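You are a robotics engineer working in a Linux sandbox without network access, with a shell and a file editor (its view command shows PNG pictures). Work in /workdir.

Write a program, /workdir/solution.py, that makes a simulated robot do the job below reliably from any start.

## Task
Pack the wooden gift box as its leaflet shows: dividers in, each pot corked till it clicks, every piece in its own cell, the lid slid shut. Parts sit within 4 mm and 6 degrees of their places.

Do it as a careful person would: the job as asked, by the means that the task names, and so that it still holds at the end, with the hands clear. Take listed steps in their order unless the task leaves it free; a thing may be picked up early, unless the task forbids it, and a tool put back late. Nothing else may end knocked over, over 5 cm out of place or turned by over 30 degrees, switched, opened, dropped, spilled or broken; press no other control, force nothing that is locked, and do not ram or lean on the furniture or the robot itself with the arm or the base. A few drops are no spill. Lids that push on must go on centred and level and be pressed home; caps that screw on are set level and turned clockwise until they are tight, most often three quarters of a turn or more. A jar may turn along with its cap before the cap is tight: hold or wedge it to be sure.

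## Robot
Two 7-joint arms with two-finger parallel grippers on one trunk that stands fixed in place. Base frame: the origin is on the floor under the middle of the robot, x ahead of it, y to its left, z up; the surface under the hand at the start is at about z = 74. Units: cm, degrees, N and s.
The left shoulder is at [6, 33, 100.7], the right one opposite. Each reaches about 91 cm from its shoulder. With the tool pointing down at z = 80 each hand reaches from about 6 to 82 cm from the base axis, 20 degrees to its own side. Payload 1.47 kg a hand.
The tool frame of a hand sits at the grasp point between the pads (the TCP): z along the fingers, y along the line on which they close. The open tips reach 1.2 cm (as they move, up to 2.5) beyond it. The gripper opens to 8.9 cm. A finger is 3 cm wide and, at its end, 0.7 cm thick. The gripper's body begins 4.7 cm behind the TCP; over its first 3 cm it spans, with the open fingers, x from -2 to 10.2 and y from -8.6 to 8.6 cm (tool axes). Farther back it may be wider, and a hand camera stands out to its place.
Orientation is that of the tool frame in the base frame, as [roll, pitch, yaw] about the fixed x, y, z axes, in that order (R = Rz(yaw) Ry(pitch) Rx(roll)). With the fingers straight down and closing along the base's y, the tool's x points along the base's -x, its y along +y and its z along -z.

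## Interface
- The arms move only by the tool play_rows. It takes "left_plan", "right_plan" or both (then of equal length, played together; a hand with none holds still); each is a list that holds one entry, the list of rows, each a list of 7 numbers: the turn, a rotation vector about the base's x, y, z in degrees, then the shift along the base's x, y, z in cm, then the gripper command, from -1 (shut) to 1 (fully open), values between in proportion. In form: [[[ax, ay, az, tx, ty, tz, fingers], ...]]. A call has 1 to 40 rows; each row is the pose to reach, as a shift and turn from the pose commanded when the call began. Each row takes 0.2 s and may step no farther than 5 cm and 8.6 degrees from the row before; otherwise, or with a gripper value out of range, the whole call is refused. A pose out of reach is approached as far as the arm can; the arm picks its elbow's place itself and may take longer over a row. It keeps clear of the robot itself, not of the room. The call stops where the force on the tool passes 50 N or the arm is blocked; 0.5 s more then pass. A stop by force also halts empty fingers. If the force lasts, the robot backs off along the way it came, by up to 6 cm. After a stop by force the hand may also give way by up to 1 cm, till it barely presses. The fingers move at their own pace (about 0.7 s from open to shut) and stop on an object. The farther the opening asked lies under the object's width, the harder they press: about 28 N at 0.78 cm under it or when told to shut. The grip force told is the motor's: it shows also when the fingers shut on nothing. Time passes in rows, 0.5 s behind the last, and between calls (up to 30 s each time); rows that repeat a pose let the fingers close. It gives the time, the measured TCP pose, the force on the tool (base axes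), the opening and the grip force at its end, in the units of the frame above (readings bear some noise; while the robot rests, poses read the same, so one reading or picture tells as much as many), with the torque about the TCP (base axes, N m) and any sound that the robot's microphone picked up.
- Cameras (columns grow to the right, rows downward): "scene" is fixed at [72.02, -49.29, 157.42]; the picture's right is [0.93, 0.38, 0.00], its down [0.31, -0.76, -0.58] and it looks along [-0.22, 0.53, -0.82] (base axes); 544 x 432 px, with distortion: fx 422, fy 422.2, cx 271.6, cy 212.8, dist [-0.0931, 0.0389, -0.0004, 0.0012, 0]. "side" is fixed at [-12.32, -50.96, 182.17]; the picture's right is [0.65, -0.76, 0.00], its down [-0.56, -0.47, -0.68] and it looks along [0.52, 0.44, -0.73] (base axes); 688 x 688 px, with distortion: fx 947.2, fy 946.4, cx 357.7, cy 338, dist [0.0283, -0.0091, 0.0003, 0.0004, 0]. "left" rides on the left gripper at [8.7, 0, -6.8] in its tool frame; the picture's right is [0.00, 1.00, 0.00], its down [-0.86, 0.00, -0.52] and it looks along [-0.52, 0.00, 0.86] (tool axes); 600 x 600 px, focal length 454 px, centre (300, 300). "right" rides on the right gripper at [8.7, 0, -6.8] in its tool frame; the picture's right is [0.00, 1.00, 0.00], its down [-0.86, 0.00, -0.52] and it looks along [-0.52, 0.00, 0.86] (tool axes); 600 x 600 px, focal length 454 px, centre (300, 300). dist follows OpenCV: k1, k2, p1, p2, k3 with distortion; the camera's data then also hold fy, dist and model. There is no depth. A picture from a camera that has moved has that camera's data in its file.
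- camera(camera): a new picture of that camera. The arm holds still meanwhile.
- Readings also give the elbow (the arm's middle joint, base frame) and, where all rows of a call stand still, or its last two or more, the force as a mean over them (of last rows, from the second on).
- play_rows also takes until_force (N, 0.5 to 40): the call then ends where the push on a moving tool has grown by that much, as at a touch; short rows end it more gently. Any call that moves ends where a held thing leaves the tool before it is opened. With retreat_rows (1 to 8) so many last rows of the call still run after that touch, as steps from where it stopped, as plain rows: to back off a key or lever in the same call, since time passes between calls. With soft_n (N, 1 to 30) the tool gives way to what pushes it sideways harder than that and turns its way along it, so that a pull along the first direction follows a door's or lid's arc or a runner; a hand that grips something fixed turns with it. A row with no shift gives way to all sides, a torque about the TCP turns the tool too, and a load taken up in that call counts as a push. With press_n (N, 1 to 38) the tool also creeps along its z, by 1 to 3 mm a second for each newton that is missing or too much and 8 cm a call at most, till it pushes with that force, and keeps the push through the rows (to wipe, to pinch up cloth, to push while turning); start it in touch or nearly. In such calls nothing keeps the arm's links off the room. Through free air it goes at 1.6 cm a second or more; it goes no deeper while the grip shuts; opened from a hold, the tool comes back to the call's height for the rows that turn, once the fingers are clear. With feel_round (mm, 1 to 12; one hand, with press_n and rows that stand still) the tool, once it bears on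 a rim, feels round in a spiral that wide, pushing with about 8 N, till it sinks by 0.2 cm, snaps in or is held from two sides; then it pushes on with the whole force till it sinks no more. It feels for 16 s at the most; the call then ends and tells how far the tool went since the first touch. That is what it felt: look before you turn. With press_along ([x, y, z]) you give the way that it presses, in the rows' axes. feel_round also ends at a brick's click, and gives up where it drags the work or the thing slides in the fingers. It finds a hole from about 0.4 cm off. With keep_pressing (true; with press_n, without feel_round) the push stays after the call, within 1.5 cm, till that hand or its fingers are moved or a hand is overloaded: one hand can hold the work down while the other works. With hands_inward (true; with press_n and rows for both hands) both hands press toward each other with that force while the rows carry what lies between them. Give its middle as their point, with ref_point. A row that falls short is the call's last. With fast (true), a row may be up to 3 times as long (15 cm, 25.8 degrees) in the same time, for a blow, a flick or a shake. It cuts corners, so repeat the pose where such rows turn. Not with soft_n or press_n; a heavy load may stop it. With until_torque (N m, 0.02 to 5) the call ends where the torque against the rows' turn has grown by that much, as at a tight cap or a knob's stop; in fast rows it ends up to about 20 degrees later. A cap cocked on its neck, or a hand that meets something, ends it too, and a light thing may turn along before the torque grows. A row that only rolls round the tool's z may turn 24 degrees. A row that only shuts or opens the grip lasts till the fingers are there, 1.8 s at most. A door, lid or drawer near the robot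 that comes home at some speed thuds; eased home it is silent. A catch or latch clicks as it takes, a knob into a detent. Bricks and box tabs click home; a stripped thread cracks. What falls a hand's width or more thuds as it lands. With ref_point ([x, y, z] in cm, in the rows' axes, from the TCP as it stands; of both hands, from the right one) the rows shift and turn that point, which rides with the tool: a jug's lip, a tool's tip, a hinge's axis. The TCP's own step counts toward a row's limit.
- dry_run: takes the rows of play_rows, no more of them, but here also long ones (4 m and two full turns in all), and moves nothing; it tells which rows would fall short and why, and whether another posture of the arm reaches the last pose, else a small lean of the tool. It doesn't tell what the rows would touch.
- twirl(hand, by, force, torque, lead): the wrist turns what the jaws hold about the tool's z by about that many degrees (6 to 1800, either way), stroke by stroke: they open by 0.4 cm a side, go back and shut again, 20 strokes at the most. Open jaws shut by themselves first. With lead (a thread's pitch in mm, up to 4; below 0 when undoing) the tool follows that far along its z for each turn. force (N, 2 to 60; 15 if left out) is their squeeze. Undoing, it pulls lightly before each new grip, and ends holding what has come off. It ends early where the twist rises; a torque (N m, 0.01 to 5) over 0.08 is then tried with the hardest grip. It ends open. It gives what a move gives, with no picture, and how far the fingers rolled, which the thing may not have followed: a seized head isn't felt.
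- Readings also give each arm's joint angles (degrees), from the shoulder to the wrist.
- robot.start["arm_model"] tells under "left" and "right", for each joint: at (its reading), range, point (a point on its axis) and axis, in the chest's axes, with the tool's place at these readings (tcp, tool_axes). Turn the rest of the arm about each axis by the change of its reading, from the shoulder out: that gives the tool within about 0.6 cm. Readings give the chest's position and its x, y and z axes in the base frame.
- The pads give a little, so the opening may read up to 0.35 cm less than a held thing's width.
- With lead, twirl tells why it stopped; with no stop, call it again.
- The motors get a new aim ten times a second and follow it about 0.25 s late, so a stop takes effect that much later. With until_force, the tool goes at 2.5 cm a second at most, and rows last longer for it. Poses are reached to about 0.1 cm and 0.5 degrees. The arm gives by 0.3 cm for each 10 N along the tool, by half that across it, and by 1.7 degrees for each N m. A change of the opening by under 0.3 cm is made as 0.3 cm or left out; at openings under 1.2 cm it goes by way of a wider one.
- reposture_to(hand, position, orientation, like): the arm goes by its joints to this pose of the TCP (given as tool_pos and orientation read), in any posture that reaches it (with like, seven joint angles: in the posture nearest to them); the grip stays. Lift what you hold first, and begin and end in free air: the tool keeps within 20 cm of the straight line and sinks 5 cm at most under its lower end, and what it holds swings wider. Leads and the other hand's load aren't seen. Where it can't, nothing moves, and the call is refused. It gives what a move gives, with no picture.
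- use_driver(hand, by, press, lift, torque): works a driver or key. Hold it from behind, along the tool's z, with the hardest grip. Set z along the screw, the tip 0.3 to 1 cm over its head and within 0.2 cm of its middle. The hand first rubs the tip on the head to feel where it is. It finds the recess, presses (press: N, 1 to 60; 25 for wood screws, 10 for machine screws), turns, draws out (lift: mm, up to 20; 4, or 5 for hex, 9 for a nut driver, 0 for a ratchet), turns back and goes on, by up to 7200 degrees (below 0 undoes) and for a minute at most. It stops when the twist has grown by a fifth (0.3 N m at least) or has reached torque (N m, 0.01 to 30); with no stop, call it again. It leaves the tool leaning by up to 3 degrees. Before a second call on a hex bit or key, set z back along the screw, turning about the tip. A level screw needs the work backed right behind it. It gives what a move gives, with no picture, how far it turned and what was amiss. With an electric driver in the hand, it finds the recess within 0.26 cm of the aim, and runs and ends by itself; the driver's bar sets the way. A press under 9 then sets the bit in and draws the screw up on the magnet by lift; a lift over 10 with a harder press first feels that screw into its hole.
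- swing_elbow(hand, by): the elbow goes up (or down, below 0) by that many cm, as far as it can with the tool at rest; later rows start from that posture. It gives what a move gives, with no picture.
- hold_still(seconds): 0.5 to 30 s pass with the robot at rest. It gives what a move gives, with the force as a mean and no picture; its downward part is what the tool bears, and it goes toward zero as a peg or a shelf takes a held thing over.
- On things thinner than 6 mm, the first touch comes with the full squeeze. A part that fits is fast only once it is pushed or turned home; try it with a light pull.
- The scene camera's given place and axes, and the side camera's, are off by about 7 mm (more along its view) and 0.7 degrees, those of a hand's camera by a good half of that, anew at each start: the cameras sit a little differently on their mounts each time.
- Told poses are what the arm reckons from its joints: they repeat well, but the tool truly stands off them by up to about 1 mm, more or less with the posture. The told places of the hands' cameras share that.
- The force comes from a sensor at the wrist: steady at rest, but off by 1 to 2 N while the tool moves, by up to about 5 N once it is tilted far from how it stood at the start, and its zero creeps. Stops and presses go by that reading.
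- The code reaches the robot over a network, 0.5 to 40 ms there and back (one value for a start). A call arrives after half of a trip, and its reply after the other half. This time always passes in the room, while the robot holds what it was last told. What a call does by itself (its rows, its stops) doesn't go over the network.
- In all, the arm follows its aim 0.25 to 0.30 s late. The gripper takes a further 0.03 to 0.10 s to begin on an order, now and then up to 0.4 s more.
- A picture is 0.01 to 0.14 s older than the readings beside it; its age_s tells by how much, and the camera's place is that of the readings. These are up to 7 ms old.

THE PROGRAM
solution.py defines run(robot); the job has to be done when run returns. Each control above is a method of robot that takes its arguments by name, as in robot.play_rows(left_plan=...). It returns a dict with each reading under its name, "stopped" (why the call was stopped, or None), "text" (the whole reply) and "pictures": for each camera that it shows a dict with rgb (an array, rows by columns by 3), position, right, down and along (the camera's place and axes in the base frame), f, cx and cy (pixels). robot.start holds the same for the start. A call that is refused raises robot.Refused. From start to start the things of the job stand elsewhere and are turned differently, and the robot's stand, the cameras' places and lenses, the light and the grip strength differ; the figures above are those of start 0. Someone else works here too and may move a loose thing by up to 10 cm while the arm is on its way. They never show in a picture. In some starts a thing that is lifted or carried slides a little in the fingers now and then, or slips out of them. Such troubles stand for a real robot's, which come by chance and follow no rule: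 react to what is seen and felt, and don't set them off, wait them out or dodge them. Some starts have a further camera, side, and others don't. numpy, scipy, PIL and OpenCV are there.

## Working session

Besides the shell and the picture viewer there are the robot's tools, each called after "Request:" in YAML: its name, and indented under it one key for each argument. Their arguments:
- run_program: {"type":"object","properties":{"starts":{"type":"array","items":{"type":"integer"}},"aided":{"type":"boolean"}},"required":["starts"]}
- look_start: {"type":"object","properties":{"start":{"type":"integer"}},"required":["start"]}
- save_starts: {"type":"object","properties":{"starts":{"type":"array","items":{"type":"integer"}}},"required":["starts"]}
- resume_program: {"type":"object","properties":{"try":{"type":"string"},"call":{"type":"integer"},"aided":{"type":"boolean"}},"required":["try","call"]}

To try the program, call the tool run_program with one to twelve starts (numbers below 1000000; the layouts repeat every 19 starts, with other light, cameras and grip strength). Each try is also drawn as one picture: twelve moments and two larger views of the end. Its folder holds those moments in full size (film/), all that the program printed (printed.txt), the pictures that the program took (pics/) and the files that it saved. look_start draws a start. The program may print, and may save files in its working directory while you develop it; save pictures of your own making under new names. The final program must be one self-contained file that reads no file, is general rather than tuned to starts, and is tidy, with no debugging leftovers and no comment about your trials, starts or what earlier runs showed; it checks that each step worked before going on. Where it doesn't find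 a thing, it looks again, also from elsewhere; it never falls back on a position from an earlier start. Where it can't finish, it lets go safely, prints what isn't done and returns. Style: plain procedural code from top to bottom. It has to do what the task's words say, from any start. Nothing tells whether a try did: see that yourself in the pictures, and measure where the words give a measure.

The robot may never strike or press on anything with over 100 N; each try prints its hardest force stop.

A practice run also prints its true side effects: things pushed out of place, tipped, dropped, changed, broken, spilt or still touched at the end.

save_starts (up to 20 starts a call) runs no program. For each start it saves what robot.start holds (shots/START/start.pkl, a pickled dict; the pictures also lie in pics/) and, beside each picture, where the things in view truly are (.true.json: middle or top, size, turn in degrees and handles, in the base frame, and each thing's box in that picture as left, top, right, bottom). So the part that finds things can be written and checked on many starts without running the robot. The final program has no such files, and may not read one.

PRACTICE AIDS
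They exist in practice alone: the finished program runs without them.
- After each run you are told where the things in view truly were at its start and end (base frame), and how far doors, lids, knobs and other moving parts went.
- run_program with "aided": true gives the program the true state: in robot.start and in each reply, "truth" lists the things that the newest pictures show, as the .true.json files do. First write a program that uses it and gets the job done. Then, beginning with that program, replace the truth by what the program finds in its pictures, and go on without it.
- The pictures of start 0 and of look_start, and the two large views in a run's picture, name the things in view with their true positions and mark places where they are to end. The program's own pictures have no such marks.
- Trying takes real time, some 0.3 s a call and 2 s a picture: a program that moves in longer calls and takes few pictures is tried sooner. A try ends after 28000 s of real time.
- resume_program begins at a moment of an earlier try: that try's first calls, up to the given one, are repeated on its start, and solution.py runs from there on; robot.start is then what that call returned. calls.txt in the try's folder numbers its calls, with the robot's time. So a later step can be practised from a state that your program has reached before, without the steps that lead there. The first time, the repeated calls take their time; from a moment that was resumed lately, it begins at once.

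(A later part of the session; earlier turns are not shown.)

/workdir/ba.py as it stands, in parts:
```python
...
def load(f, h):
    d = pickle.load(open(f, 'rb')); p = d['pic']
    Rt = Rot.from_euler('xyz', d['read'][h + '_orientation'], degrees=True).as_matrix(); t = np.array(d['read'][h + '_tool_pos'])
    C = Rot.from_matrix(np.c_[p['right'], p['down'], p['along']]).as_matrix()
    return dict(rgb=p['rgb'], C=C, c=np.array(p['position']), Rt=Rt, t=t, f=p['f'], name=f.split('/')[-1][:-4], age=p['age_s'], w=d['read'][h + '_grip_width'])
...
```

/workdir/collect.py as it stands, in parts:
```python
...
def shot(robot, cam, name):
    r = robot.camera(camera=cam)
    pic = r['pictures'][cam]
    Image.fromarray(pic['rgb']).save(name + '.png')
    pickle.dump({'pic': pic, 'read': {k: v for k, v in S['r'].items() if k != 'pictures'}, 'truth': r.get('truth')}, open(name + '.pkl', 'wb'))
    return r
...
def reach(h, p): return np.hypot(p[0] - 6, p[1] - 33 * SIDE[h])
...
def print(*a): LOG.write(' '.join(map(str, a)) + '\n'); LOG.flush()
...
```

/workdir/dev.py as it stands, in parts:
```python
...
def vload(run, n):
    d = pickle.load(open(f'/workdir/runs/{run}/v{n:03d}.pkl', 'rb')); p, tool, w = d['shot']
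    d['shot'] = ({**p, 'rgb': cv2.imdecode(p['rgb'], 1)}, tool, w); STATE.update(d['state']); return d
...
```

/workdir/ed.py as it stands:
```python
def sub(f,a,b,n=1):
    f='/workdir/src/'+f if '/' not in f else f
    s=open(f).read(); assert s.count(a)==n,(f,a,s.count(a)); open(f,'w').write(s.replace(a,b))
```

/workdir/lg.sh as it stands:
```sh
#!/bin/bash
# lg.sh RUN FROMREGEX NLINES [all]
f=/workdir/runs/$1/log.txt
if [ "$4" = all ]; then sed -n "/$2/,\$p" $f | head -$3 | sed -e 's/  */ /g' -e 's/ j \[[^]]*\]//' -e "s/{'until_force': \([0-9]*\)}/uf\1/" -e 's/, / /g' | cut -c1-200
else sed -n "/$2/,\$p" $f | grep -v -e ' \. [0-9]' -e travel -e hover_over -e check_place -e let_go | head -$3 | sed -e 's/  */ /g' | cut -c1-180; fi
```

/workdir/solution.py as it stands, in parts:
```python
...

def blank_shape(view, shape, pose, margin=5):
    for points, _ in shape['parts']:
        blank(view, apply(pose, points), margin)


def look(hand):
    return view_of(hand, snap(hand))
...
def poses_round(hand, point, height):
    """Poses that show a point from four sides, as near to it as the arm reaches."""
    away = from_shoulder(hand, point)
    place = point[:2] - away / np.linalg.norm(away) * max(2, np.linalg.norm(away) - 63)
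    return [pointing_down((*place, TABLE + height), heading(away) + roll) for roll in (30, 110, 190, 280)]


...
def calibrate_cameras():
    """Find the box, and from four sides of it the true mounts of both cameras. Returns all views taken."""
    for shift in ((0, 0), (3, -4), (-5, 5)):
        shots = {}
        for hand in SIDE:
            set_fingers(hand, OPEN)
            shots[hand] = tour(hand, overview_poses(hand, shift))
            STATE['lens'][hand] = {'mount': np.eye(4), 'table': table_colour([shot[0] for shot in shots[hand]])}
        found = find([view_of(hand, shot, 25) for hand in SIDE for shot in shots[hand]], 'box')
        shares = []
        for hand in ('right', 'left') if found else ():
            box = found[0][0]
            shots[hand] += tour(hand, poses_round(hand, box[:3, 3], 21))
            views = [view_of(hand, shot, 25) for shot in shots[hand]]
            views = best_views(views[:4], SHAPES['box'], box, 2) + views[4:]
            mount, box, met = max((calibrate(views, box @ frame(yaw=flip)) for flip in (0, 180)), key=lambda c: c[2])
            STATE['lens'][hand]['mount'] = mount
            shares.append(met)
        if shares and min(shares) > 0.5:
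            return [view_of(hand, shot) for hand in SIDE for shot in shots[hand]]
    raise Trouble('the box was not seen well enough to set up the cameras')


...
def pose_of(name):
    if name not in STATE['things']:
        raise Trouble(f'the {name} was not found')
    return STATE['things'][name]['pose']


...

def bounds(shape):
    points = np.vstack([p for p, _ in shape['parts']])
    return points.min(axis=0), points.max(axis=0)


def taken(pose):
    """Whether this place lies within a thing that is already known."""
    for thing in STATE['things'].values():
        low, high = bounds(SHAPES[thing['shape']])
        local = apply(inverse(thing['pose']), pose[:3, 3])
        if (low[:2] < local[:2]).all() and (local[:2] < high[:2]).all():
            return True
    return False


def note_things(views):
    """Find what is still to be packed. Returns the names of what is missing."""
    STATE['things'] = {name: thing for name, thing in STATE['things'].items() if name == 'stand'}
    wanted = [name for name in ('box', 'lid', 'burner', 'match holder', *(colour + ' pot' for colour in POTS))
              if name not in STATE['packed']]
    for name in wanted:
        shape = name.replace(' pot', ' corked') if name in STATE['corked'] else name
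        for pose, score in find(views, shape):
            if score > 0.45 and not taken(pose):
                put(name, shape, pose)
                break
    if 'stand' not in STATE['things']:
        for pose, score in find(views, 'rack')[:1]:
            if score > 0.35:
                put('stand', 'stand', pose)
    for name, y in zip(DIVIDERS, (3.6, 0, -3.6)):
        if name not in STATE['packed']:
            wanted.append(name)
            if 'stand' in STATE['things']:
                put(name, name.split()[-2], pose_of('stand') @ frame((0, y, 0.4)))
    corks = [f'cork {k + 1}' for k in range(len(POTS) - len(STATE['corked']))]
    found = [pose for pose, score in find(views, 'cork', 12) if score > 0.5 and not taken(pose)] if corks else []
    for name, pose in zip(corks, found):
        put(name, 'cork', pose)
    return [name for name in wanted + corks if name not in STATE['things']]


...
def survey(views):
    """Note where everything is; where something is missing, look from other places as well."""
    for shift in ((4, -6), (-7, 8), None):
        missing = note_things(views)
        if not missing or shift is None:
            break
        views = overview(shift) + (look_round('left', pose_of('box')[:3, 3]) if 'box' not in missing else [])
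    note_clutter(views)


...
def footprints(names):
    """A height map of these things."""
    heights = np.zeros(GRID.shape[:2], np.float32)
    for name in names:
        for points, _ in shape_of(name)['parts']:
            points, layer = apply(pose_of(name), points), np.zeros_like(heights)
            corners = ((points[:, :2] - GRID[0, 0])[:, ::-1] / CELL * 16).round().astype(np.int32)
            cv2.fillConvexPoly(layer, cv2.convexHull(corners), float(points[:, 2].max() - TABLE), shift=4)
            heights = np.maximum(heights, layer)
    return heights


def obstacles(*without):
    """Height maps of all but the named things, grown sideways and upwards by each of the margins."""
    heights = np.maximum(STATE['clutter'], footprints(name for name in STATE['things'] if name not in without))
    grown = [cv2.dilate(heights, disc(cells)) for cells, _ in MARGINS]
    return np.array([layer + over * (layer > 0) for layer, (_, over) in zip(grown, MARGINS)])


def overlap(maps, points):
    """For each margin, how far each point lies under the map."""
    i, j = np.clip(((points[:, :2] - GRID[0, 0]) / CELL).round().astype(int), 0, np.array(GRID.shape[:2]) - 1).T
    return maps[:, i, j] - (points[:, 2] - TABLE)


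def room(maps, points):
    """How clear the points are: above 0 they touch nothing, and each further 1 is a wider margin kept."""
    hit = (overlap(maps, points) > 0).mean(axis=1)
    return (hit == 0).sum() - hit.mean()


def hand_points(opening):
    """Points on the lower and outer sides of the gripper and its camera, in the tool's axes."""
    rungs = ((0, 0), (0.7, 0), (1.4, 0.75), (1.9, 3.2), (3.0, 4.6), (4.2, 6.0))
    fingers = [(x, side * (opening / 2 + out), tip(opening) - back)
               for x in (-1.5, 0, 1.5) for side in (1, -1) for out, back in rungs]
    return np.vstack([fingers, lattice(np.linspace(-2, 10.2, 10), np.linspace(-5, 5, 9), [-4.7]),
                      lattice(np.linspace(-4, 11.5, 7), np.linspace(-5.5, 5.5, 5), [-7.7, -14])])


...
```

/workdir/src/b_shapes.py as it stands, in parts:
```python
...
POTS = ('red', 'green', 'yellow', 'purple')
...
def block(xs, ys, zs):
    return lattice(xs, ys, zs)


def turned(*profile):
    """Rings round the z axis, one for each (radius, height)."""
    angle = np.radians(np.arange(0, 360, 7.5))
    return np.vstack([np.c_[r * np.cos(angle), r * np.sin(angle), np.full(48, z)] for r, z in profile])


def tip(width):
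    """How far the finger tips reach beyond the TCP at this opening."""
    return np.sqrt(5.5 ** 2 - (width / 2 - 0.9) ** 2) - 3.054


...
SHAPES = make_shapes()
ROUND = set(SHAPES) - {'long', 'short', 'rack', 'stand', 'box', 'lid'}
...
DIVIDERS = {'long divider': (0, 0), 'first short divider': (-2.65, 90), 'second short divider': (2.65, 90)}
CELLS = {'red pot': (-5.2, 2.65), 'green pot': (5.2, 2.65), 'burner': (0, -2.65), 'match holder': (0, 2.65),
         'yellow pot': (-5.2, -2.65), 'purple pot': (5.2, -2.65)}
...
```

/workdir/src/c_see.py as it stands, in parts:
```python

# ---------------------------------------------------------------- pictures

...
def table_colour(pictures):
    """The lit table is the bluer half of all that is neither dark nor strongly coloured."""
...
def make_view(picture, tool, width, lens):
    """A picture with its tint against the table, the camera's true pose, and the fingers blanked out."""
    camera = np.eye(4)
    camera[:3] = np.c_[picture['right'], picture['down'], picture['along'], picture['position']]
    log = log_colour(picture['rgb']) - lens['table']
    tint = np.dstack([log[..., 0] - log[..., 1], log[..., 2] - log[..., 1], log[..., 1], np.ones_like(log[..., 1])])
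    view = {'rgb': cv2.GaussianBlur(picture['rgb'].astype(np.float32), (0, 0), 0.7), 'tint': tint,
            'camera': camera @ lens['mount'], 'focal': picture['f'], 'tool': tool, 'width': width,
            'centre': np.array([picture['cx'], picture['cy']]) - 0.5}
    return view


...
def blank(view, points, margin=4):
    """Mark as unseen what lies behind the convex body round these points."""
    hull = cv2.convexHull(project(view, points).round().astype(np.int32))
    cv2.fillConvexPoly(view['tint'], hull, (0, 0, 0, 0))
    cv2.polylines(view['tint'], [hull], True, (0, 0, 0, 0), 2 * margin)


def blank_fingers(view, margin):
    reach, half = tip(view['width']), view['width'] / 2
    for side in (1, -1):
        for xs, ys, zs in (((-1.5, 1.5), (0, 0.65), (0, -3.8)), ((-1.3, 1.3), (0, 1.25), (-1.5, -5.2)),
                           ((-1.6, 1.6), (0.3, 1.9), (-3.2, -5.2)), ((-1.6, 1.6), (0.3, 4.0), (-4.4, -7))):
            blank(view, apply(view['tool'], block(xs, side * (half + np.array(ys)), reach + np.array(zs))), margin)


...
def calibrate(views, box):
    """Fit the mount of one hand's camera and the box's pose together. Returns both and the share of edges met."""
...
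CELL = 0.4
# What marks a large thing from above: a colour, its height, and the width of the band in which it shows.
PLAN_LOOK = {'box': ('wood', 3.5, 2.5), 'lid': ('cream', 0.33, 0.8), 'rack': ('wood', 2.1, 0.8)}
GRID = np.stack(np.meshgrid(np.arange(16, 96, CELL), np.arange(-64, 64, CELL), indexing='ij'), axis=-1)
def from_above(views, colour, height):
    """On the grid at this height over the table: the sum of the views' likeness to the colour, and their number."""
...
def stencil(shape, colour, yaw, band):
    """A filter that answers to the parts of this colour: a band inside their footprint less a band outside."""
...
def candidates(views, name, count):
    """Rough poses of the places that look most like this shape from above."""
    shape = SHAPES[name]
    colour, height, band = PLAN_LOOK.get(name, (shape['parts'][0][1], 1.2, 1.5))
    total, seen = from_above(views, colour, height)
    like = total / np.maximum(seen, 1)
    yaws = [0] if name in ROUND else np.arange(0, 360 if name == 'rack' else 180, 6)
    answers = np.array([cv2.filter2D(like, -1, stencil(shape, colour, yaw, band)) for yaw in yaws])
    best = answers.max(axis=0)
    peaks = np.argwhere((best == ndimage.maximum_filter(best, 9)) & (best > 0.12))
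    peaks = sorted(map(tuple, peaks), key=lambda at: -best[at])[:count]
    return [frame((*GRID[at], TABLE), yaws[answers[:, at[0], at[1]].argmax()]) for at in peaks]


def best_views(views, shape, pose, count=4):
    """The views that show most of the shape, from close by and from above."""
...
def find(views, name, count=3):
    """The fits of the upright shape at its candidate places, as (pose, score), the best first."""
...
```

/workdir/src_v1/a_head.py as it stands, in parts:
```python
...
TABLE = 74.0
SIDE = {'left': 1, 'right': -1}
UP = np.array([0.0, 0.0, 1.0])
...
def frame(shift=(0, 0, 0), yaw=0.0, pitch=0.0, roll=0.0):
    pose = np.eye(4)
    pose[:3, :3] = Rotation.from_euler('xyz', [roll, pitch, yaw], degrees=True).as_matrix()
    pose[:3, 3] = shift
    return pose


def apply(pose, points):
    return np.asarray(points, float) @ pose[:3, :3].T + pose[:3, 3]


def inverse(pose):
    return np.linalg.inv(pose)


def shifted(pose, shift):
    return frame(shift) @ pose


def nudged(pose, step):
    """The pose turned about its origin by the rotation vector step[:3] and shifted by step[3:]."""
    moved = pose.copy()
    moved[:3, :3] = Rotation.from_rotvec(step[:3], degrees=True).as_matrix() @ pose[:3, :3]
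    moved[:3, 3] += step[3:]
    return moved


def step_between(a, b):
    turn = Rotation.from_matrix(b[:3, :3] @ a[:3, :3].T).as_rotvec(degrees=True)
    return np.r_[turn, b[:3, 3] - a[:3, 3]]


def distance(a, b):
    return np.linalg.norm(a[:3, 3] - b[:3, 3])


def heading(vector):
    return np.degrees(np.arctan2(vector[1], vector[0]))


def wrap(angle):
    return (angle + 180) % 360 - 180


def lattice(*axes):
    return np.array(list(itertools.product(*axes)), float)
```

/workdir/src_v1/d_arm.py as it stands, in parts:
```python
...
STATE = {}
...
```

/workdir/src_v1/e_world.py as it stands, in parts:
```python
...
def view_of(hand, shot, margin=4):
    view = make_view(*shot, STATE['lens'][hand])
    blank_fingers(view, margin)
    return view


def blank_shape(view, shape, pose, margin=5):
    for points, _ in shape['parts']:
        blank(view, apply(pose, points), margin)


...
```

```bash
cd /workdir && sed -i "s/'box': ('wood', 3.5, 2.5)/'box': ('wood', 4.7, 2.5)/" src/c_see.py && cat > tmp/t2.py <<'E'
exec(open('/workdir/dev.py').read())
run='010_start11'; S=pickle.load(open(sorted(glob.glob(f'runs/{run}/s*.pkl'))[0],'rb')); V=[]
for n in range(1,17):
    d=vload(run,n); STATE['lens']=S['lens']; V.append(view_of(d['hand'],d['shot']))
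print([(*p[:2,3].round(1).tolist(),round(heading(p[:3,0]))) for p in candidates(V,'rack',14)])
B=find(V,'box')[0][0]
for v in V: blank_shape(v,SHAPES['box'],B)
print([(*p[:2,3].round(1).tolist(),round(heading(p[:3,0]))) for p in candidates(V,'rack',14)])
print([(*p[:2,3].round(1).tolist(),round(heading(p[:3,0])),round(float(k),2)) for p,k in find(V,'rack',8)[:4]])
print([t for t in d['truth'] if 'div' in t['name']])
E
python3 tmp/t2.py
```

```text
[(95.6, 9.2, 0), (95.6, 12.8, 180), (52.8, 63.6, 0), (55.6, 63.6, 0), (56.0, 63.6, 0), (56.4, 63.6, 0), (94.0, 5.6, 0), (68.0, 63.6, 0), (68.4, -29.2, 180), (66.4, 30.4, 0), (91.6, 16.4, 180), (66.4, -32.8, 0), (88.8, 6.4, -12), (89.6, 30.0, 12)]
[(95.6, 9.2, 0), (95.6, 12.8, 180), (66.4, 30.4, 0), (52.8, 63.6, 0), (55.6, 63.6, 0), (56.0, 63.6, 0), (56.4, 63.6, 0), (94.0, 5.6, 0), (68.0, 63.6, 0), (68.4, -29.2, 180), (91.6, 16.4, 180), (66.4, -32.8, 0), (88.8, 6.4, -12), (89.6, 30.0, 12)]
[(66.5, 30.4, 0, 0.64), (66.4, 30.4, 180, 0.49), (52.7, 62.2, -174, 0.23), (53.5, 63.1, 1, 0.17)]
[{'name': 'long divider', 'centre': [66.5, 34.1, 76.1], 'size': [15.5, 0.3, 3.4], 'yaw': 0.0, 'tilt': 0, 'foot_top_z': [74.4, 77.8]}, {'name': 'short divider', 'centre': [66.5, 30.5, 76.1], 'size': [10.2, 0.3, 3.4], 'yaw': 0.0, 'tilt': 0, 'foot_top_z': [74.4, 77.8]}, {'name': 'short divider', 'centre': [66.5, 26.9, 76.1], 'size': [10.2, 0.3, 3.4], 'yaw': 0.0, 'tilt': 0, 'foot_top_z': [74.4, 77.8]}]
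```

```bash
cd /workdir && for s in 1 2 3 4 5 6 7 8 9 10 11 12; do echo "== $s: $(grep -c . runs/010_start$s/log.txt) $(grep 'end sliding' runs/010_start$s/log.txt | cut -c1-80) $(grep TROUBLE runs/010_start$s/log.txt | sed 's/.*TROUBLE//' | sort | uniq -c | tr -s ' ' | tr '\n' ';' | cut -c1-200)"; done; ./lg.sh 010_start4 fit_lid 60 all | tail -22
```

```text
== 1: 698  580.3 end sliding lid [15.56  0.84 -0.35] 3 
== 2: 374  329.6 end sliding lid [-27.37   4.42  -6.65] 0  1 the left hand was stopped on its way; 1 the long divider did not slide into its slots; 4 the long divider is not in its stand;
== 3: 663  530.1 end sliding lid [14.01 -0.69  0.05] 1 
== 4: 642  520.4 end sliding lid [ 0.12 -0.02 -0.05] 0 
== 5: 284  259.5 end sliding lid [ 14.6  -16.21  -6.65] 0  5 there is no way to move the box to a better place;
== 6: 697  566.1 end sliding lid [13.98 -0.8   0.05] 0  1 the right hand was stopped on its way;
== 7: 656  520.7 end sliding lid [-0.   -0.   -0.05] 0 
== 8: 443  382.4 end sliding lid [18.53  9.78 -6.65] 0  1 the first short divider did not slide into its slots; 4 the first short divider is not in its stand;
== 9: 695  569.1 end sliding lid [16.66  0.75 -3.35] 24  1 the long divider slipped out of the fingers;
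== 10: 448  426.1 end sliding lid [-25.47  -8.39  -6.65] 0  5 there is no free way for the right hand;
== 11: 1066 1012.0 end sliding lid [29.25 21.08 -6.65] 0  1 the burner did not go down into its cell; 1 the left hand was stopped on its way;
== 12: 691  570.8 end sliding lid [17.31 -2.14 -6.65] 0  1 the cork 2 is not where it was;
 511.3 feel right [52.22 -3.06 83.74 y75.4 t0.4] 8 0.20 -> 0.02
 511.3 let_go right
 512.3 . 352 play r 1 [52.27 -2.99 83.88 y75.3 t0.5] w 3.2 F [-0.5 -0.1 0.0] M [0.01 -0.08 0.0] 
 513.6 . 353 play r 4 [52.14 -2.90 89.10 y75.3 t0.5] w 3.2 F [-0.4 0.1 0.0] M [-0.01 -0.07 0.0] 
 514.3 . 354 play r 1 [52.14 -2.96 89.99 y75.3 t0.5] w 3.2 F [-0.5 0.0 -0.2] M [-0.01 -0.08 0.0] 
 520.4 . 355 repo r [29.96 -50.03 104.00 y-75.0 t0.2] w 3.2 F [-0.2 0.1 0.3] M [-0.02 -0.04 0.0] 
 520.4 END cpu 10.035742386999999
 520.4 end long divider [-0.02 0.1 -0. ] 0
 520.4 end short divider [-0.08 0.02 -0. ] 0
 520.4 end short divider [-0.04 0.05 -0. ] 0
 520.4 end sliding lid [ 0.12 -0.02 -0.05] 0
 520.4 end brass burner [-0.05 -0.04 0. ] 0
 520.4 end match holder [-0.07 0.11 0. ] 0
 520.4 end red pot [ 0.11 -0.03 -0. ] 0
 520.4 end cork [ 0.11 -0.03 0. ] 0
 520.4 end green pot [-0.13 0.18 -0. ] 0
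 520.4 end cork [-0.13 0.18 0. ] 0
 520.4 end yellow pot [ 0.06 0.11 -0. ] 0
 520.4 end cork [0.06 0.11 0. ] 0
 520.4 end purple pot [-0.18 -0.09 -0. ] 0
 520.4 end cork [-0.18 -0.09 0. ] 0
 520.4 VERDICT ok worst 0.23
```

```bash
cd /workdir && for s in 1 3 6 12 7; do echo "== $s"; ./lg.sh 010_start$s fit_lid 80 all | grep -e HELD -e 'uf8' -e "fit \['box" | tail -6 | cut -c1-150; done
```

```text
== 1
 556.2 HELD sliding lid [-0.02 -0.05 0.37] tilt 1 yaw 0.0
 556.2 fit ['box'] ([60.80 7.45 74.00 y75.3 t0.0] 0.78) moved [ 0.1 -0.02 0. 0. ] err [ 0. -0.05 0.04] 0.3
 556.2 HELD sliding lid [-0.02 -0.05 0.37] tilt 1 yaw 0.0
 563.9 . 381 play l 15 uf8 [66.24 28.02 84.04 y-194.5 t2.4] w 1.6 F [1.4 2.7 -0.4] M [0.05 -0.01 0.03] 
 569.8 . 382 play l 23 uf8 [63.30 16.99 84.07 y-194.9 t2.4] w 1.6 F [0.4 0.0 -2.3] M [0.23 -0.06 -0.01] 
 572.8 . 383 play l 12 uf8 [62.77 14.85 84.01 y-194.7 t2.5] w 1.6 F [0.5 1.3 -2.4] M [0.19 -0.16 0.01] 
== 3
 507.1 HELD sliding lid [-0.01 -0. 0.12] tilt 0 yaw 0.4
 507.1 fit ['box'] ([48.10 -6.31 74.00 y-90.4 t0.0] 0.78) moved [ 0.03 -0.02 -0.04 0. ] err [-0.1 -0.01 0.04] 0.6
 507.1 HELD sliding lid [-0.01 -0. 0.12] tilt 0 yaw 0.4
 514.9 . 359 play r 16 uf8 [48.14 -27.52 83.72 y-180.2 t1.4] w 1.6 F [0.3 -1.9 -0.6] M [0.04 0.28 -0.07] 
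 520.1 . 360 play r 23 uf8 [48.18 -16.20 83.78 y-179.8 t1.6] w 1.6 F [-0.1 -1.4 -2.5] M [-0.24 0.22 0.06] 
 523.1 . 361 play r 12 uf8 [48.20 -13.78 83.71 y-180.0 t2.2] w 1.6 F [-0.4 -1.9 -2.4] M [-0.23 0.22 0.07] 
== 6
 547.8 HELD sliding lid [-0.09 -0.07 0.13] tilt 0 yaw 0.1
 547.8 fit ['box'] ([55.04 -1.66 74.00 y-94.2 t0.0] 0.80) moved [-0.06 -0. -0.04 0. ] err [ 0.14 -0.06 0.04] -0.2
 547.8 HELD sliding lid [-0.09 -0.07 0.13] tilt 0 yaw 0.1
 555.5 . 383 play r 15 uf8 [53.51 -22.82 83.68 y-184.3 t1.3] w 1.6 F [0.5 -1.9 -0.6] M [-0.11 0.26 -0.14] 
 557.6 . 384 play r 23 uf8 [53.75 -20.33 83.59 y-184.3 t1.4] w 1.6 F [1.1 -1.2 -0.4] M [-0.15 0.22 -0.09] stopped in row 8 (right hand): the force on 
 559.1 . 385 play r 24 uf8 [53.73 -20.33 83.58 y-184.3 t1.3] w 1.6 F [0.8 -0.6 -0.7] M [-0.2 0.11 0.0] stopped in row 5 (right hand): the force on the
== 12
 548.1 HELD sliding lid [ 0.04 -0.03 1.17] tilt 1 yaw 0.3
 548.1 fit ['box'] ([62.53 3.14 74.00 y-119.9 t0.0] 0.77) moved [ 0.5 -0.01 -0.01 0. ] err [0.03 0.04 0.04] 0.1
 548.1 HELD sliding lid [ 0.04 -0.03 1.17] tilt 1 yaw 0.3
 555.7 . 385 play r 15 uf8 [51.79 -15.20 84.78 y-210.2 t3.4] w 1.61 F [-1.7 -2.9 0.4] M [0.04 0.04 -0.04] 
 560.8 . 386 play r 23 uf8 [57.52 -5.38 84.61 y-210.2 t3.4] w 1.61 F [-1.3 -2.3 -0.2] M [-0.12 -0.09 -0.03] 
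 563.8 . 387 play r 12 uf8 [58.58 -3.35 84.70 y-210.3 t3.4] w 1.61 F [-1.2 -2.1 -0.9] M [-0.27 -0.06 -0.09] 
== 7
 498.1 HELD sliding lid [-0.05 -0.11 0.16] tilt 0 yaw -0.3
 498.1 fit ['box'] ([59.39 -6.24 74.00 y-89.8 t0.0] 0.79) moved [-0.14 0.11 0.02 0. ] err [0.09 0.06 0.04] 0.2
 498.1 HELD sliding lid [-0.05 -0.01 0.16] tilt 0 yaw -0.3
 505.8 . 355 play r 15 uf8 [59.51 -27.39 83.76 y-179.2 t1.0] w 1.61 F [0.5 0.7 0.3] M [0.09 -0.04 -0.14] 
 511.0 . 356 play r 23 uf8 [59.38 -16.11 83.66 y-179.1 t1.0] w 1.61 F [1.5 -0.4 -2.7] M [-0.15 0.1 -0.13] 
 513.9 . 357 play r 12 uf8 [59.44 -13.78 83.66 y-179.0 t0.7] w 1.61 F [-0.5 -2.0 -2.6] M [-0.01 -0.25 -0.06] 
```

```bash
cd /workdir
python3 - <<'E'
exec(open('ed.py').read())
sub('c_see.py',"cv2.filter2D(like, -1, stencil(shape, colour, yaw, band)) for yaw in yaws])","cv2.filter2D(like, -1, stencil(shape, colour, yaw, band), borderType=cv2.BORDER_CONSTANT)\n                        for yaw in yaws])")
sub('c_see.py',"""    view = {'rgb': cv2.GaussianBlur(picture['rgb'].astype(np.float32), (0, 0), 0.7), 'tint': tint,
            'camera': camera @ lens['mount'], 'focal': picture['f'], 'tool': tool, 'width': width,
            'centre': np.array([picture['cx'], picture['cy']]) - 0.5}
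    return view
""","""    return {'rgb': cv2.GaussianBlur(picture['rgb'].astype(np.float32), (0, 0), 0.7), 'tint': tint,
            'camera': camera @ lens['mount'], 'focal': picture['f'], 'tool': tool, 'width': width,
            'centre': np.array([picture['cx'], picture['cy']]) - 0.5}
""")
sub('c_see.py',"with its tint against the table, the camera's true pose, and the fingers blanked out.","with its tint against the table and the camera's true pose.")
sub('c_see.py',"def blank_fingers(","""def blank_shape(view, shape, pose, margin=5):
    for points, _ in shape['parts']:
        blank(view, apply(pose, points), margin)


def blank_fingers(""")
sub('b_shapes.py',"def turned(","""def bounds(shape):
    points = np.vstack([points for points, _ in shape['parts']])
    return points.min(axis=0), points.max(axis=0)


def turned(""")
E
cat > src/d_arm.py <<'E'

# ---------------------------------------------------------------- the arms

STATE = {}
OPEN = 8.9
HIGH = TABLE + 17


class Trouble(Exception):
    """A step did not go as planned, and the table has to be looked at anew."""


def call(control, **arguments):
    """Use one of the robot's moving controls, and note its readings and any sound."""
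    reply = getattr(STATE['robot'], control)(**arguments)
    STATE['reply'] = reply
    STATE['heard'] += str(reply.get('heard') or '')
    return reply


def tool_pose(hand):
    roll, pitch, yaw = STATE['reply'][hand + '_orientation']
    return frame(STATE['reply'][hand + '_tool_pos'], yaw, pitch, roll)


def width_of(hand):
    return STATE['reply'][hand + '_grip_width']


def other(hand):
    return 'right' if hand == 'left' else 'left'


def free_hands():
    return [hand for hand in SIDE if hand not in STATE['held']]


def pointing_down(position, yaw, lean=0.0):
    """A tool pose. At yaw 0 the camera is on the robot's side; a positive lean lowers the camera's side."""
    return frame(position, yaw, 180 - lean)


def raised(pose, height):
    return shifted(pose, max(0.0, height - pose[2, 3]) * UP)


def from_shoulder(hand, point):
    return np.array([point[0] - 6, point[1] - 33 * SIDE[hand]])


def wrist_roll(hand, pose):
    """The tool's yaw against the line from the shoulder, 0 to 360. The last joint cannot pass through 0."""
    return (heading(pose[:3, 1]) - 90 - heading(from_shoulder(hand, pose[:3, 3]))) % 360


def slack(hand, pose):
    """How much farther the arm could stretch at this pose; below 0 it is out of reach."""
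    wrist = pose[:3, 3] - 24.7 * pose[:3, 2] - (6, 33 * SIDE[hand], 100.7)
    along = wrist @ pose[:3, 2]
    stretch = np.hypot(np.sqrt(wrist @ wrist - along ** 2) - 7.6, along)
    return min(62.6 - stretch, stretch - 20, 162 - abs(wrist_roll(hand, pose) - 180))


def reaches(hand, pose, spare=0.0):
    return slack(hand, pose) >= spare and slack(hand, raised(pose, HIGH)) >= spare


def upright_posture(hand, pose):
    """Joint angles with the arm in a vertical plane and the elbow on top."""
    wrist = pose[:3, 3] - 24.7 * pose[:3, 2]
    out, rise = np.linalg.norm(from_shoulder(hand, wrist)) - 7.6, wrist[2] - 100.7
    upper, lower, span = 29.77, 35.12, min(np.hypot(out, rise), 64.0)
    lift = np.degrees(np.arctan2(out, rise) - np.arccos((upper ** 2 + span ** 2 - lower ** 2) / (2 * upper * span)))
    bend = 180 - np.degrees(np.arccos((upper ** 2 + lower ** 2 - span ** 2) / (2 * upper * lower)))
    shoulder, elbow = lift - 10.2, bend + 22.9
    angles = (-SIDE[hand] * heading(from_shoulder(hand, wrist)), shoulder, 0, elbow, 0, 180 - shoulder - elbow,
              SIDE[hand] * (wrist_roll(hand, pose) - 180))
    return [float(angle) for angle in angles]


def line(hand, start, end, stride=4.0):
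    """Poses along the straight way from start to end, turning the way round that the last joint allows."""
    swing = heading(end[:3, 1]) - heading(start[:3, 1])
    bearing = heading(from_shoulder(hand, end[:3, 3])) - heading(from_shoulder(hand, start[:3, 3]))
    swing += 360 * round((wrist_roll(hand, end) - wrist_roll(hand, start) + bearing - swing) / 360)
    swing = np.array([0, 0, swing, 0, 0, 0])
    rest = step_between(start, nudged(end, -swing))
    turn = abs(swing[2]) + np.linalg.norm(rest[:3])
    count = int(max(np.linalg.norm(rest[3:]) / stride, turn / min(7.0, 6 * stride))) + 1
    return [nudged(nudged(start, rest * k / count), swing * k / count) for k in range(1, count + 1)]


def check_load(hand):
    load = STATE['held'].get(hand)
    if load and width_of(hand) < load['width'] - min(0.4, load['width'] / 2):
        del STATE['held'][hand]
        raise Trouble(f"the {load['name']} slipped out of the fingers")


def play(hand, poses, **options):
    """Move through the poses. Returns whether the move was stopped."""
    base, fingers = tool_pose(hand), 2 * STATE['opening'][hand] / OPEN - 1
    for first in range(0, len(poses), 24):
        batch = poses[first:first + 24]
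        rows = [[*map(float, step_between(base, pose)), float(fingers)] for pose in batch]
        stopped = call('play_rows', **{hand + '_plan': [rows]}, **options)['stopped']
        check_load(hand)
        if stopped:
            return True
        base = batch[-1]
    return False


def is_at(hand, target, shift, turn):
    error = step_between(tool_pose(hand), target)
    return np.linalg.norm(error[3:]) < shift and np.linalg.norm(error[:3]) < turn


def go(hand, target, stride=0.5):
    """Move to a near target, ready to stop at a touch, and make up for what the move fell short."""
    for _ in range(3):
        if is_at(hand, target, 0.12, 0.6):
            return
        if play(hand, line(hand, tool_pose(hand), target, stride) + [target], until_force=12):
            raise Trouble(f'the {hand} hand was stopped on its way')
    if not is_at(hand, target, 0.4, 2):
        raise Trouble(f'the {hand} hand fell short of its goal')


def feel(hand, target, force=6.0, stride=0.35):
    """Move towards the target until something is touched. Returns how much of the way is left."""
    start = tool_pose(hand)
    play(hand, line(hand, start, target, stride), until_force=force)
    return (target - tool_pose(hand))[:3, 3] @ (target - start)[:3, 3] / distance(start, target)


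def set_fingers(hand, width):
    if width != STATE['opening'][hand]:
        STATE['opening'][hand] = width
        play(hand, [tool_pose(hand)])


def rise(hand, height=HIGH, stride=4.0):
    pose = tool_pose(hand)
    if pose[2, 3] < height - 0.3:
        play(hand, line(hand, pose, raised(pose, height), stride))


def swing_to(hand, target):
    """Take the hand to a pose high over the table."""
    rise(hand, HIGH + 6 * (hand in STATE['held']))
    orientation = Rotation.from_matrix(target[:3, :3]).as_euler('xyz', degrees=True)
    call('reposture_to', hand=hand, position=target[:3, 3].tolist(), orientation=orientation.tolist(),
         like=upright_posture(hand, target))


def park(hand):
    rest = pointing_down((30, 50 * SIDE[hand], TABLE + 30), 75 * SIDE[hand])
    if distance(tool_pose(hand), rest) > 2:
        swing_to(hand, rest)

E
cat > src/e_world.py <<'E'

# ---------------------------------------------------------------- looking at the table

def snap(hand):
    return STATE['robot'].camera(camera=hand)['pictures'][hand], tool_pose(hand), width_of(hand)


def view_of(hand, shot, margin=4):
    """The view in a shot, with the fingers and what they hold blanked out."""
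    view, load = make_view(*shot, STATE['lens'][hand]), STATE['held'].get(hand)
    blank_fingers(view, margin)
    if load and load['name'] == 'lid':
        pose = view['tool'] @ inverse(load['grip'])
        for xs, ys in (((-8.4, -7.5), (-5.5, 5.5)), ((5.9, 8.4), (-5.5, 5.5)),
                       ((-8.4, 8.4), (4.5, 5.5)), ((-8.4, 8.4), (-5.5, -4.5))):
            blank(view, apply(pose, block(xs, ys, (-0.6, 0.35))), 3)
        blank(view, apply(pose, SHAPES['lid']['parts'][1][0]))
    elif load:
        blank_shape(view, SHAPES[load['shape']], view['tool'] @ inverse(load['grip']), 10)
    return view


def look(hand):
    return view_of(hand, snap(hand))


def tour(hand, poses):
    """A shot from each of these high poses."""
    park(other(hand))
    shots = []
    for pose in poses:
        swing_to(hand, pose)
        if hand in free_hands():
            STATE['opening'][hand] = OPEN
        play(hand, [tool_pose(hand)])
        shots.append(snap(hand))
    return shots


def overview_poses(hand, shift):
    """Poses at which the camera looks straight down on this hand's half of the table."""
    places = np.array([(41, 32), (61, 31), (61, 7), (41, 8)]) + shift
    return [pointing_down((x, y * SIDE[hand], TABLE + 33), 180, -31) for x, y in places]


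def poses_round(hand, point, height=21):
    """Poses that show a point from four sides, as near to it as the arm reaches."""
    away = from_shoulder(hand, point)
    place = point[:2] - away / np.linalg.norm(away) * max(2, np.linalg.norm(away) - 63)
    return [pointing_down((*place, TABLE + height), heading(away) + roll) for roll in (30, 110, 190, 280)]


def views_from(hand, poses):
    return [view_of(hand, shot) for shot in tour(hand, poses)]


def overview(shift=(0, 0)):
    return [view for hand in SIDE for view in views_from(hand, overview_poses(hand, shift))]


def calibrate_cameras():
    """Find the box, and from four sides of it the true mounts of both cameras. Returns all views taken."""
    for shift in ((0, 0), (3, -4), (-5, 5)):
        shots = {}
        for hand in SIDE:
            shots[hand] = tour(hand, overview_poses(hand, shift))
            STATE['lens'][hand] = {'mount': np.eye(4), 'table': table_colour([shot[0] for shot in shots[hand]])}
        found = find([view_of(hand, shot, 25) for hand in SIDE for shot in shots[hand]], 'box')
        shares = []
        for hand in ('right', 'left') if found else ():
            box = found[0][0]
            shots[hand] += tour(hand, poses_round(hand, box[:3, 3]))
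            views = [view_of(hand, shot, 25) for shot in shots[hand]]
            views = best_views(views[:4], SHAPES['box'], box, 2) + views[4:]
            mount, box, met = max((calibrate(views, box @ frame(yaw=flip)) for flip in (0, 180)), key=lambda c: c[2])
            STATE['lens'][hand]['mount'] = mount
            shares.append(met)
        if shares and min(shares) > 0.5:
            STATE['calibrated'] = True
            return [view_of(hand, shot) for hand in SIDE for shot in shots[hand]]
    raise Trouble('the box was not seen well enough to set up the cameras')


def put(name, shape, pose):
    STATE['things'][name] = {'shape': shape, 'pose': pose}


def pose_of(name):
    if name not in STATE['things']:
        raise Trouble(f'the {name} was not found')
    return STATE['things'][name]['pose']


def shape_of(name):
    return SHAPES[STATE['things'][name]['shape']]


def is_round(name):
    return STATE['things'][name]['shape'] in ROUND


def taken(pose):
    """Whether this place lies within a thing that is already known."""
    for thing in STATE['things'].values():
        low, high = bounds(SHAPES[thing['shape']])
        local = apply(inverse(thing['pose']), pose[:3, 3])
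        if (low[:2] < local[:2]).all() and (local[:2] < high[:2]).all():
            return True
    return False


def note_best(views, name, shape, count=3):
    for pose, score in find(views, shape, count):
        if score > 0.45 and not taken(pose):
            return put(name, shape, pose)


def note_things(views):
    """Find what is still to be packed, and blank it out of the views. Returns the names of what is missing."""
    STATE['things'] = {name: thing for name, thing in STATE['things'].items() if name == 'stand'}
    held = [load['name'] for load in STATE['held'].values()]
    corks = [f'cork {k + 1}' for k in range(len(POTS)) if f'cork {k + 1}' not in STATE['corked'].values()]
    wanted = [name for name in ('box', 'lid', *DIVIDERS, *CELLS, *corks) if name not in STATE['packed'] + held]
    note_best(views, 'box', 'box')
    for view in views if 'box' in STATE['things'] else ():
        blank_shape(view, SHAPES['box'], pose_of('box'), 3)
    if 'stand' not in STATE['things']:
        note_best(views, 'stand', 'rack', 8)
    if 'stand' in STATE['things']:
        put('stand', 'stand', pose_of('stand'))
        for name, y in zip(DIVIDERS, (3.6, 0, -3.6)):
            if name in wanted:
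                put(name, name.split()[-2], pose_of('stand') @ frame((0, y, 0.4)))
    for name in ('lid', *CELLS):
        if name in wanted:
            note_best(views, name, name.replace(' pot', ' corked') if name in STATE['corked'] else name)
    corks = [name for name in corks if name in wanted]
    found = (pose for pose, score in find(views, 'cork', 12 * bool(corks)) if score > 0.5 and not taken(pose))
    for name, pose in zip(corks, found):
        put(name, 'cork', pose)
    for view, name in itertools.product(views, STATE['things']):
        blank_shape(view, shape_of(name), pose_of(name))
    return [name for name in wanted if name not in STATE['things']]


def disc(cells):
    return (np.hypot(*np.mgrid[-cells:cells + 1, -cells:cells + 1]) <= cells + 0.3).astype(np.uint8)


def note_clutter(views):
    """A height map of all else: what is not bare table counts as 5 cm high, and what stands at its back slopes up."""
    bare, seen = from_above(views, 'table', 0)
    clutter = (bare <= 0.3 * seen) & ((seen > 0) | (cv2.dilate(footprints(STATE['things']), disc(9)) == 0))
    clutter = cv2.morphologyEx(clutter.astype(np.uint8), cv2.MORPH_OPEN, disc(1))
    behind = clutter[::-1].cumsum(axis=0)[::-1] / np.arange(len(clutter), 0, -1)[:, None]
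    back = ((behind > 0.9) & (clutter > 0) & (seen > 0)).astype(np.uint8)
    back = cv2.morphologyEx(back, cv2.MORPH_OPEN, np.ones((3, 20), np.uint8))
    slope = cv2.dilate(np.minimum(1.4 * CELL * back.cumsum(axis=0), 27), np.ones((1, 5), np.uint8))
    STATE['clutter'] = np.maximum(5.0 * clutter, slope).astype(np.float32)


def survey():
    """Note where everything is; where something is missing, look from other places as well."""
    views = overview() if STATE['calibrated'] else calibrate_cameras()
    for shift in ((4, -8), (-7, 8), None):
        rest = [{**view, 'tint': view['tint'].copy()} for view in views]
        if not note_things(rest) or shift is None:
            break
        views += overview(shift)
    note_clutter(rest)


# ---------------------------------------------------------------- free room

# Pairs of a margin to the sides, in cells of the grid, and one to the top.
MARGINS = ((0, 0.1), (1, 0.25), (2, 0.5), (3, 0.9), (5, 1.4))


def footprint(points):
    """The height of the convex body round these points, on the grid."""
    layer = np.zeros(GRID.shape[:2], np.float32)
    corners = ((points[:, :2] - GRID[0, 0])[:, ::-1] / CELL * 16).round().astype(np.int32)
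    return cv2.fillConvexPoly(layer, cv2.convexHull(corners), float(points[:, 2].max() - TABLE), shift=4)


def footprints(names):
    """A height map of these things."""
    heights = np.zeros(GRID.shape[:2], np.float32)
    for name in names:
        for points, _ in shape_of(name)['parts']:
            heights = np.maximum(heights, footprint(apply(pose_of(name), points)))
    return heights


def obstacles(*without):
    """Height maps of all but the named things, grown sideways and upwards by each of the margins."""
    heights = np.maximum(STATE['clutter'], footprints(name for name in STATE['things'] if name not in without))
    grown = [cv2.dilate(heights, disc(cells)) for cells, _ in MARGINS]
    return np.array([layer + over * (layer > 0) for layer, (_, over) in zip(grown, MARGINS)])


def overlap(maps, points):
    """For each margin, how far each point lies under the map."""
    i, j = np.clip(((points[:, :2] - GRID[0, 0]) / CELL).round().astype(int), 0, np.array(GRID.shape[:2]) - 1).T
    return maps[:, i, j] - (points[:, 2] - TABLE)


def room(maps, points):
    """How clear the points are: above 0 they touch nothing, and each further 1 is a wider margin kept."""
    hit = (overlap(maps, points) > 0).mean(axis=1)
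    return (hit == 0).sum() - hit.mean()


def hand_points(opening):
    """Points on the lower and outer sides of the gripper and its camera, in the tool's axes."""
    rungs = ((0, 0), (0.7, 0), (1.4, 0.75), (1.9, 3.2), (3.0, 4.6), (4.2, 6.0))
    fingers = [(x, side * (opening / 2 + out), tip(opening) - back)
               for x in (-1.5, 0, 1.5) for side in (1, -1) for out, back in rungs]
    return np.vstack([fingers, lattice(np.linspace(-2, 10.2, 10), np.linspace(-5, 5, 9), [-4.7]),
                      lattice(np.linspace(-4, 11.5, 7), np.linspace(-5.5, 5.5, 5), [-7.7, -14])])


def body_points(shape):
    low, high = bounds(shape)
    return lattice(*(np.linspace(low[k], high[k], int((high[k] - low[k]) / 1.2) + 2) for k in (0, 1)),
                   (low[2], high[2]))


def free_places(shape, pose, blocked, margin):
    """Poses on the table at which the shape is clear of the blocked cells by the margin, nearest to the pose first."""
    corners, turn, places = body_points(SHAPES[shape]), heading(pose[:3, 0]), []
    size = int((np.hypot(corners[:, 0], corners[:, 1]).max() + margin) / CELL) + 2
    for yaw in [turn] if shape in ROUND else range(0, 360, 15):
        shadow = np.zeros((2 * size + 1, 2 * size + 1), np.uint8)
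        outline = (apply(frame(yaw=yaw), corners)[:, 1::-1] / CELL + size).round().astype(np.int32)
        cv2.fillConvexPoly(shadow, cv2.convexHull(outline), 1)
        shadow = cv2.dilate(shadow, disc(round(margin / CELL))).astype(np.float32)
        for x, y in GRID[::4, ::4][cv2.filter2D(blocked.astype(np.float32), -1, shadow)[::4, ::4] < 0.5]:
            places.append((np.hypot(x - pose[0, 3], y - pose[1, 3]) + abs(wrap(yaw - turn)) / 12, x, y, yaw))
    return (frame((x, y, TABLE), yaw) for _, x, y, yaw in sorted(places))

E
```

```text
(no output)
```

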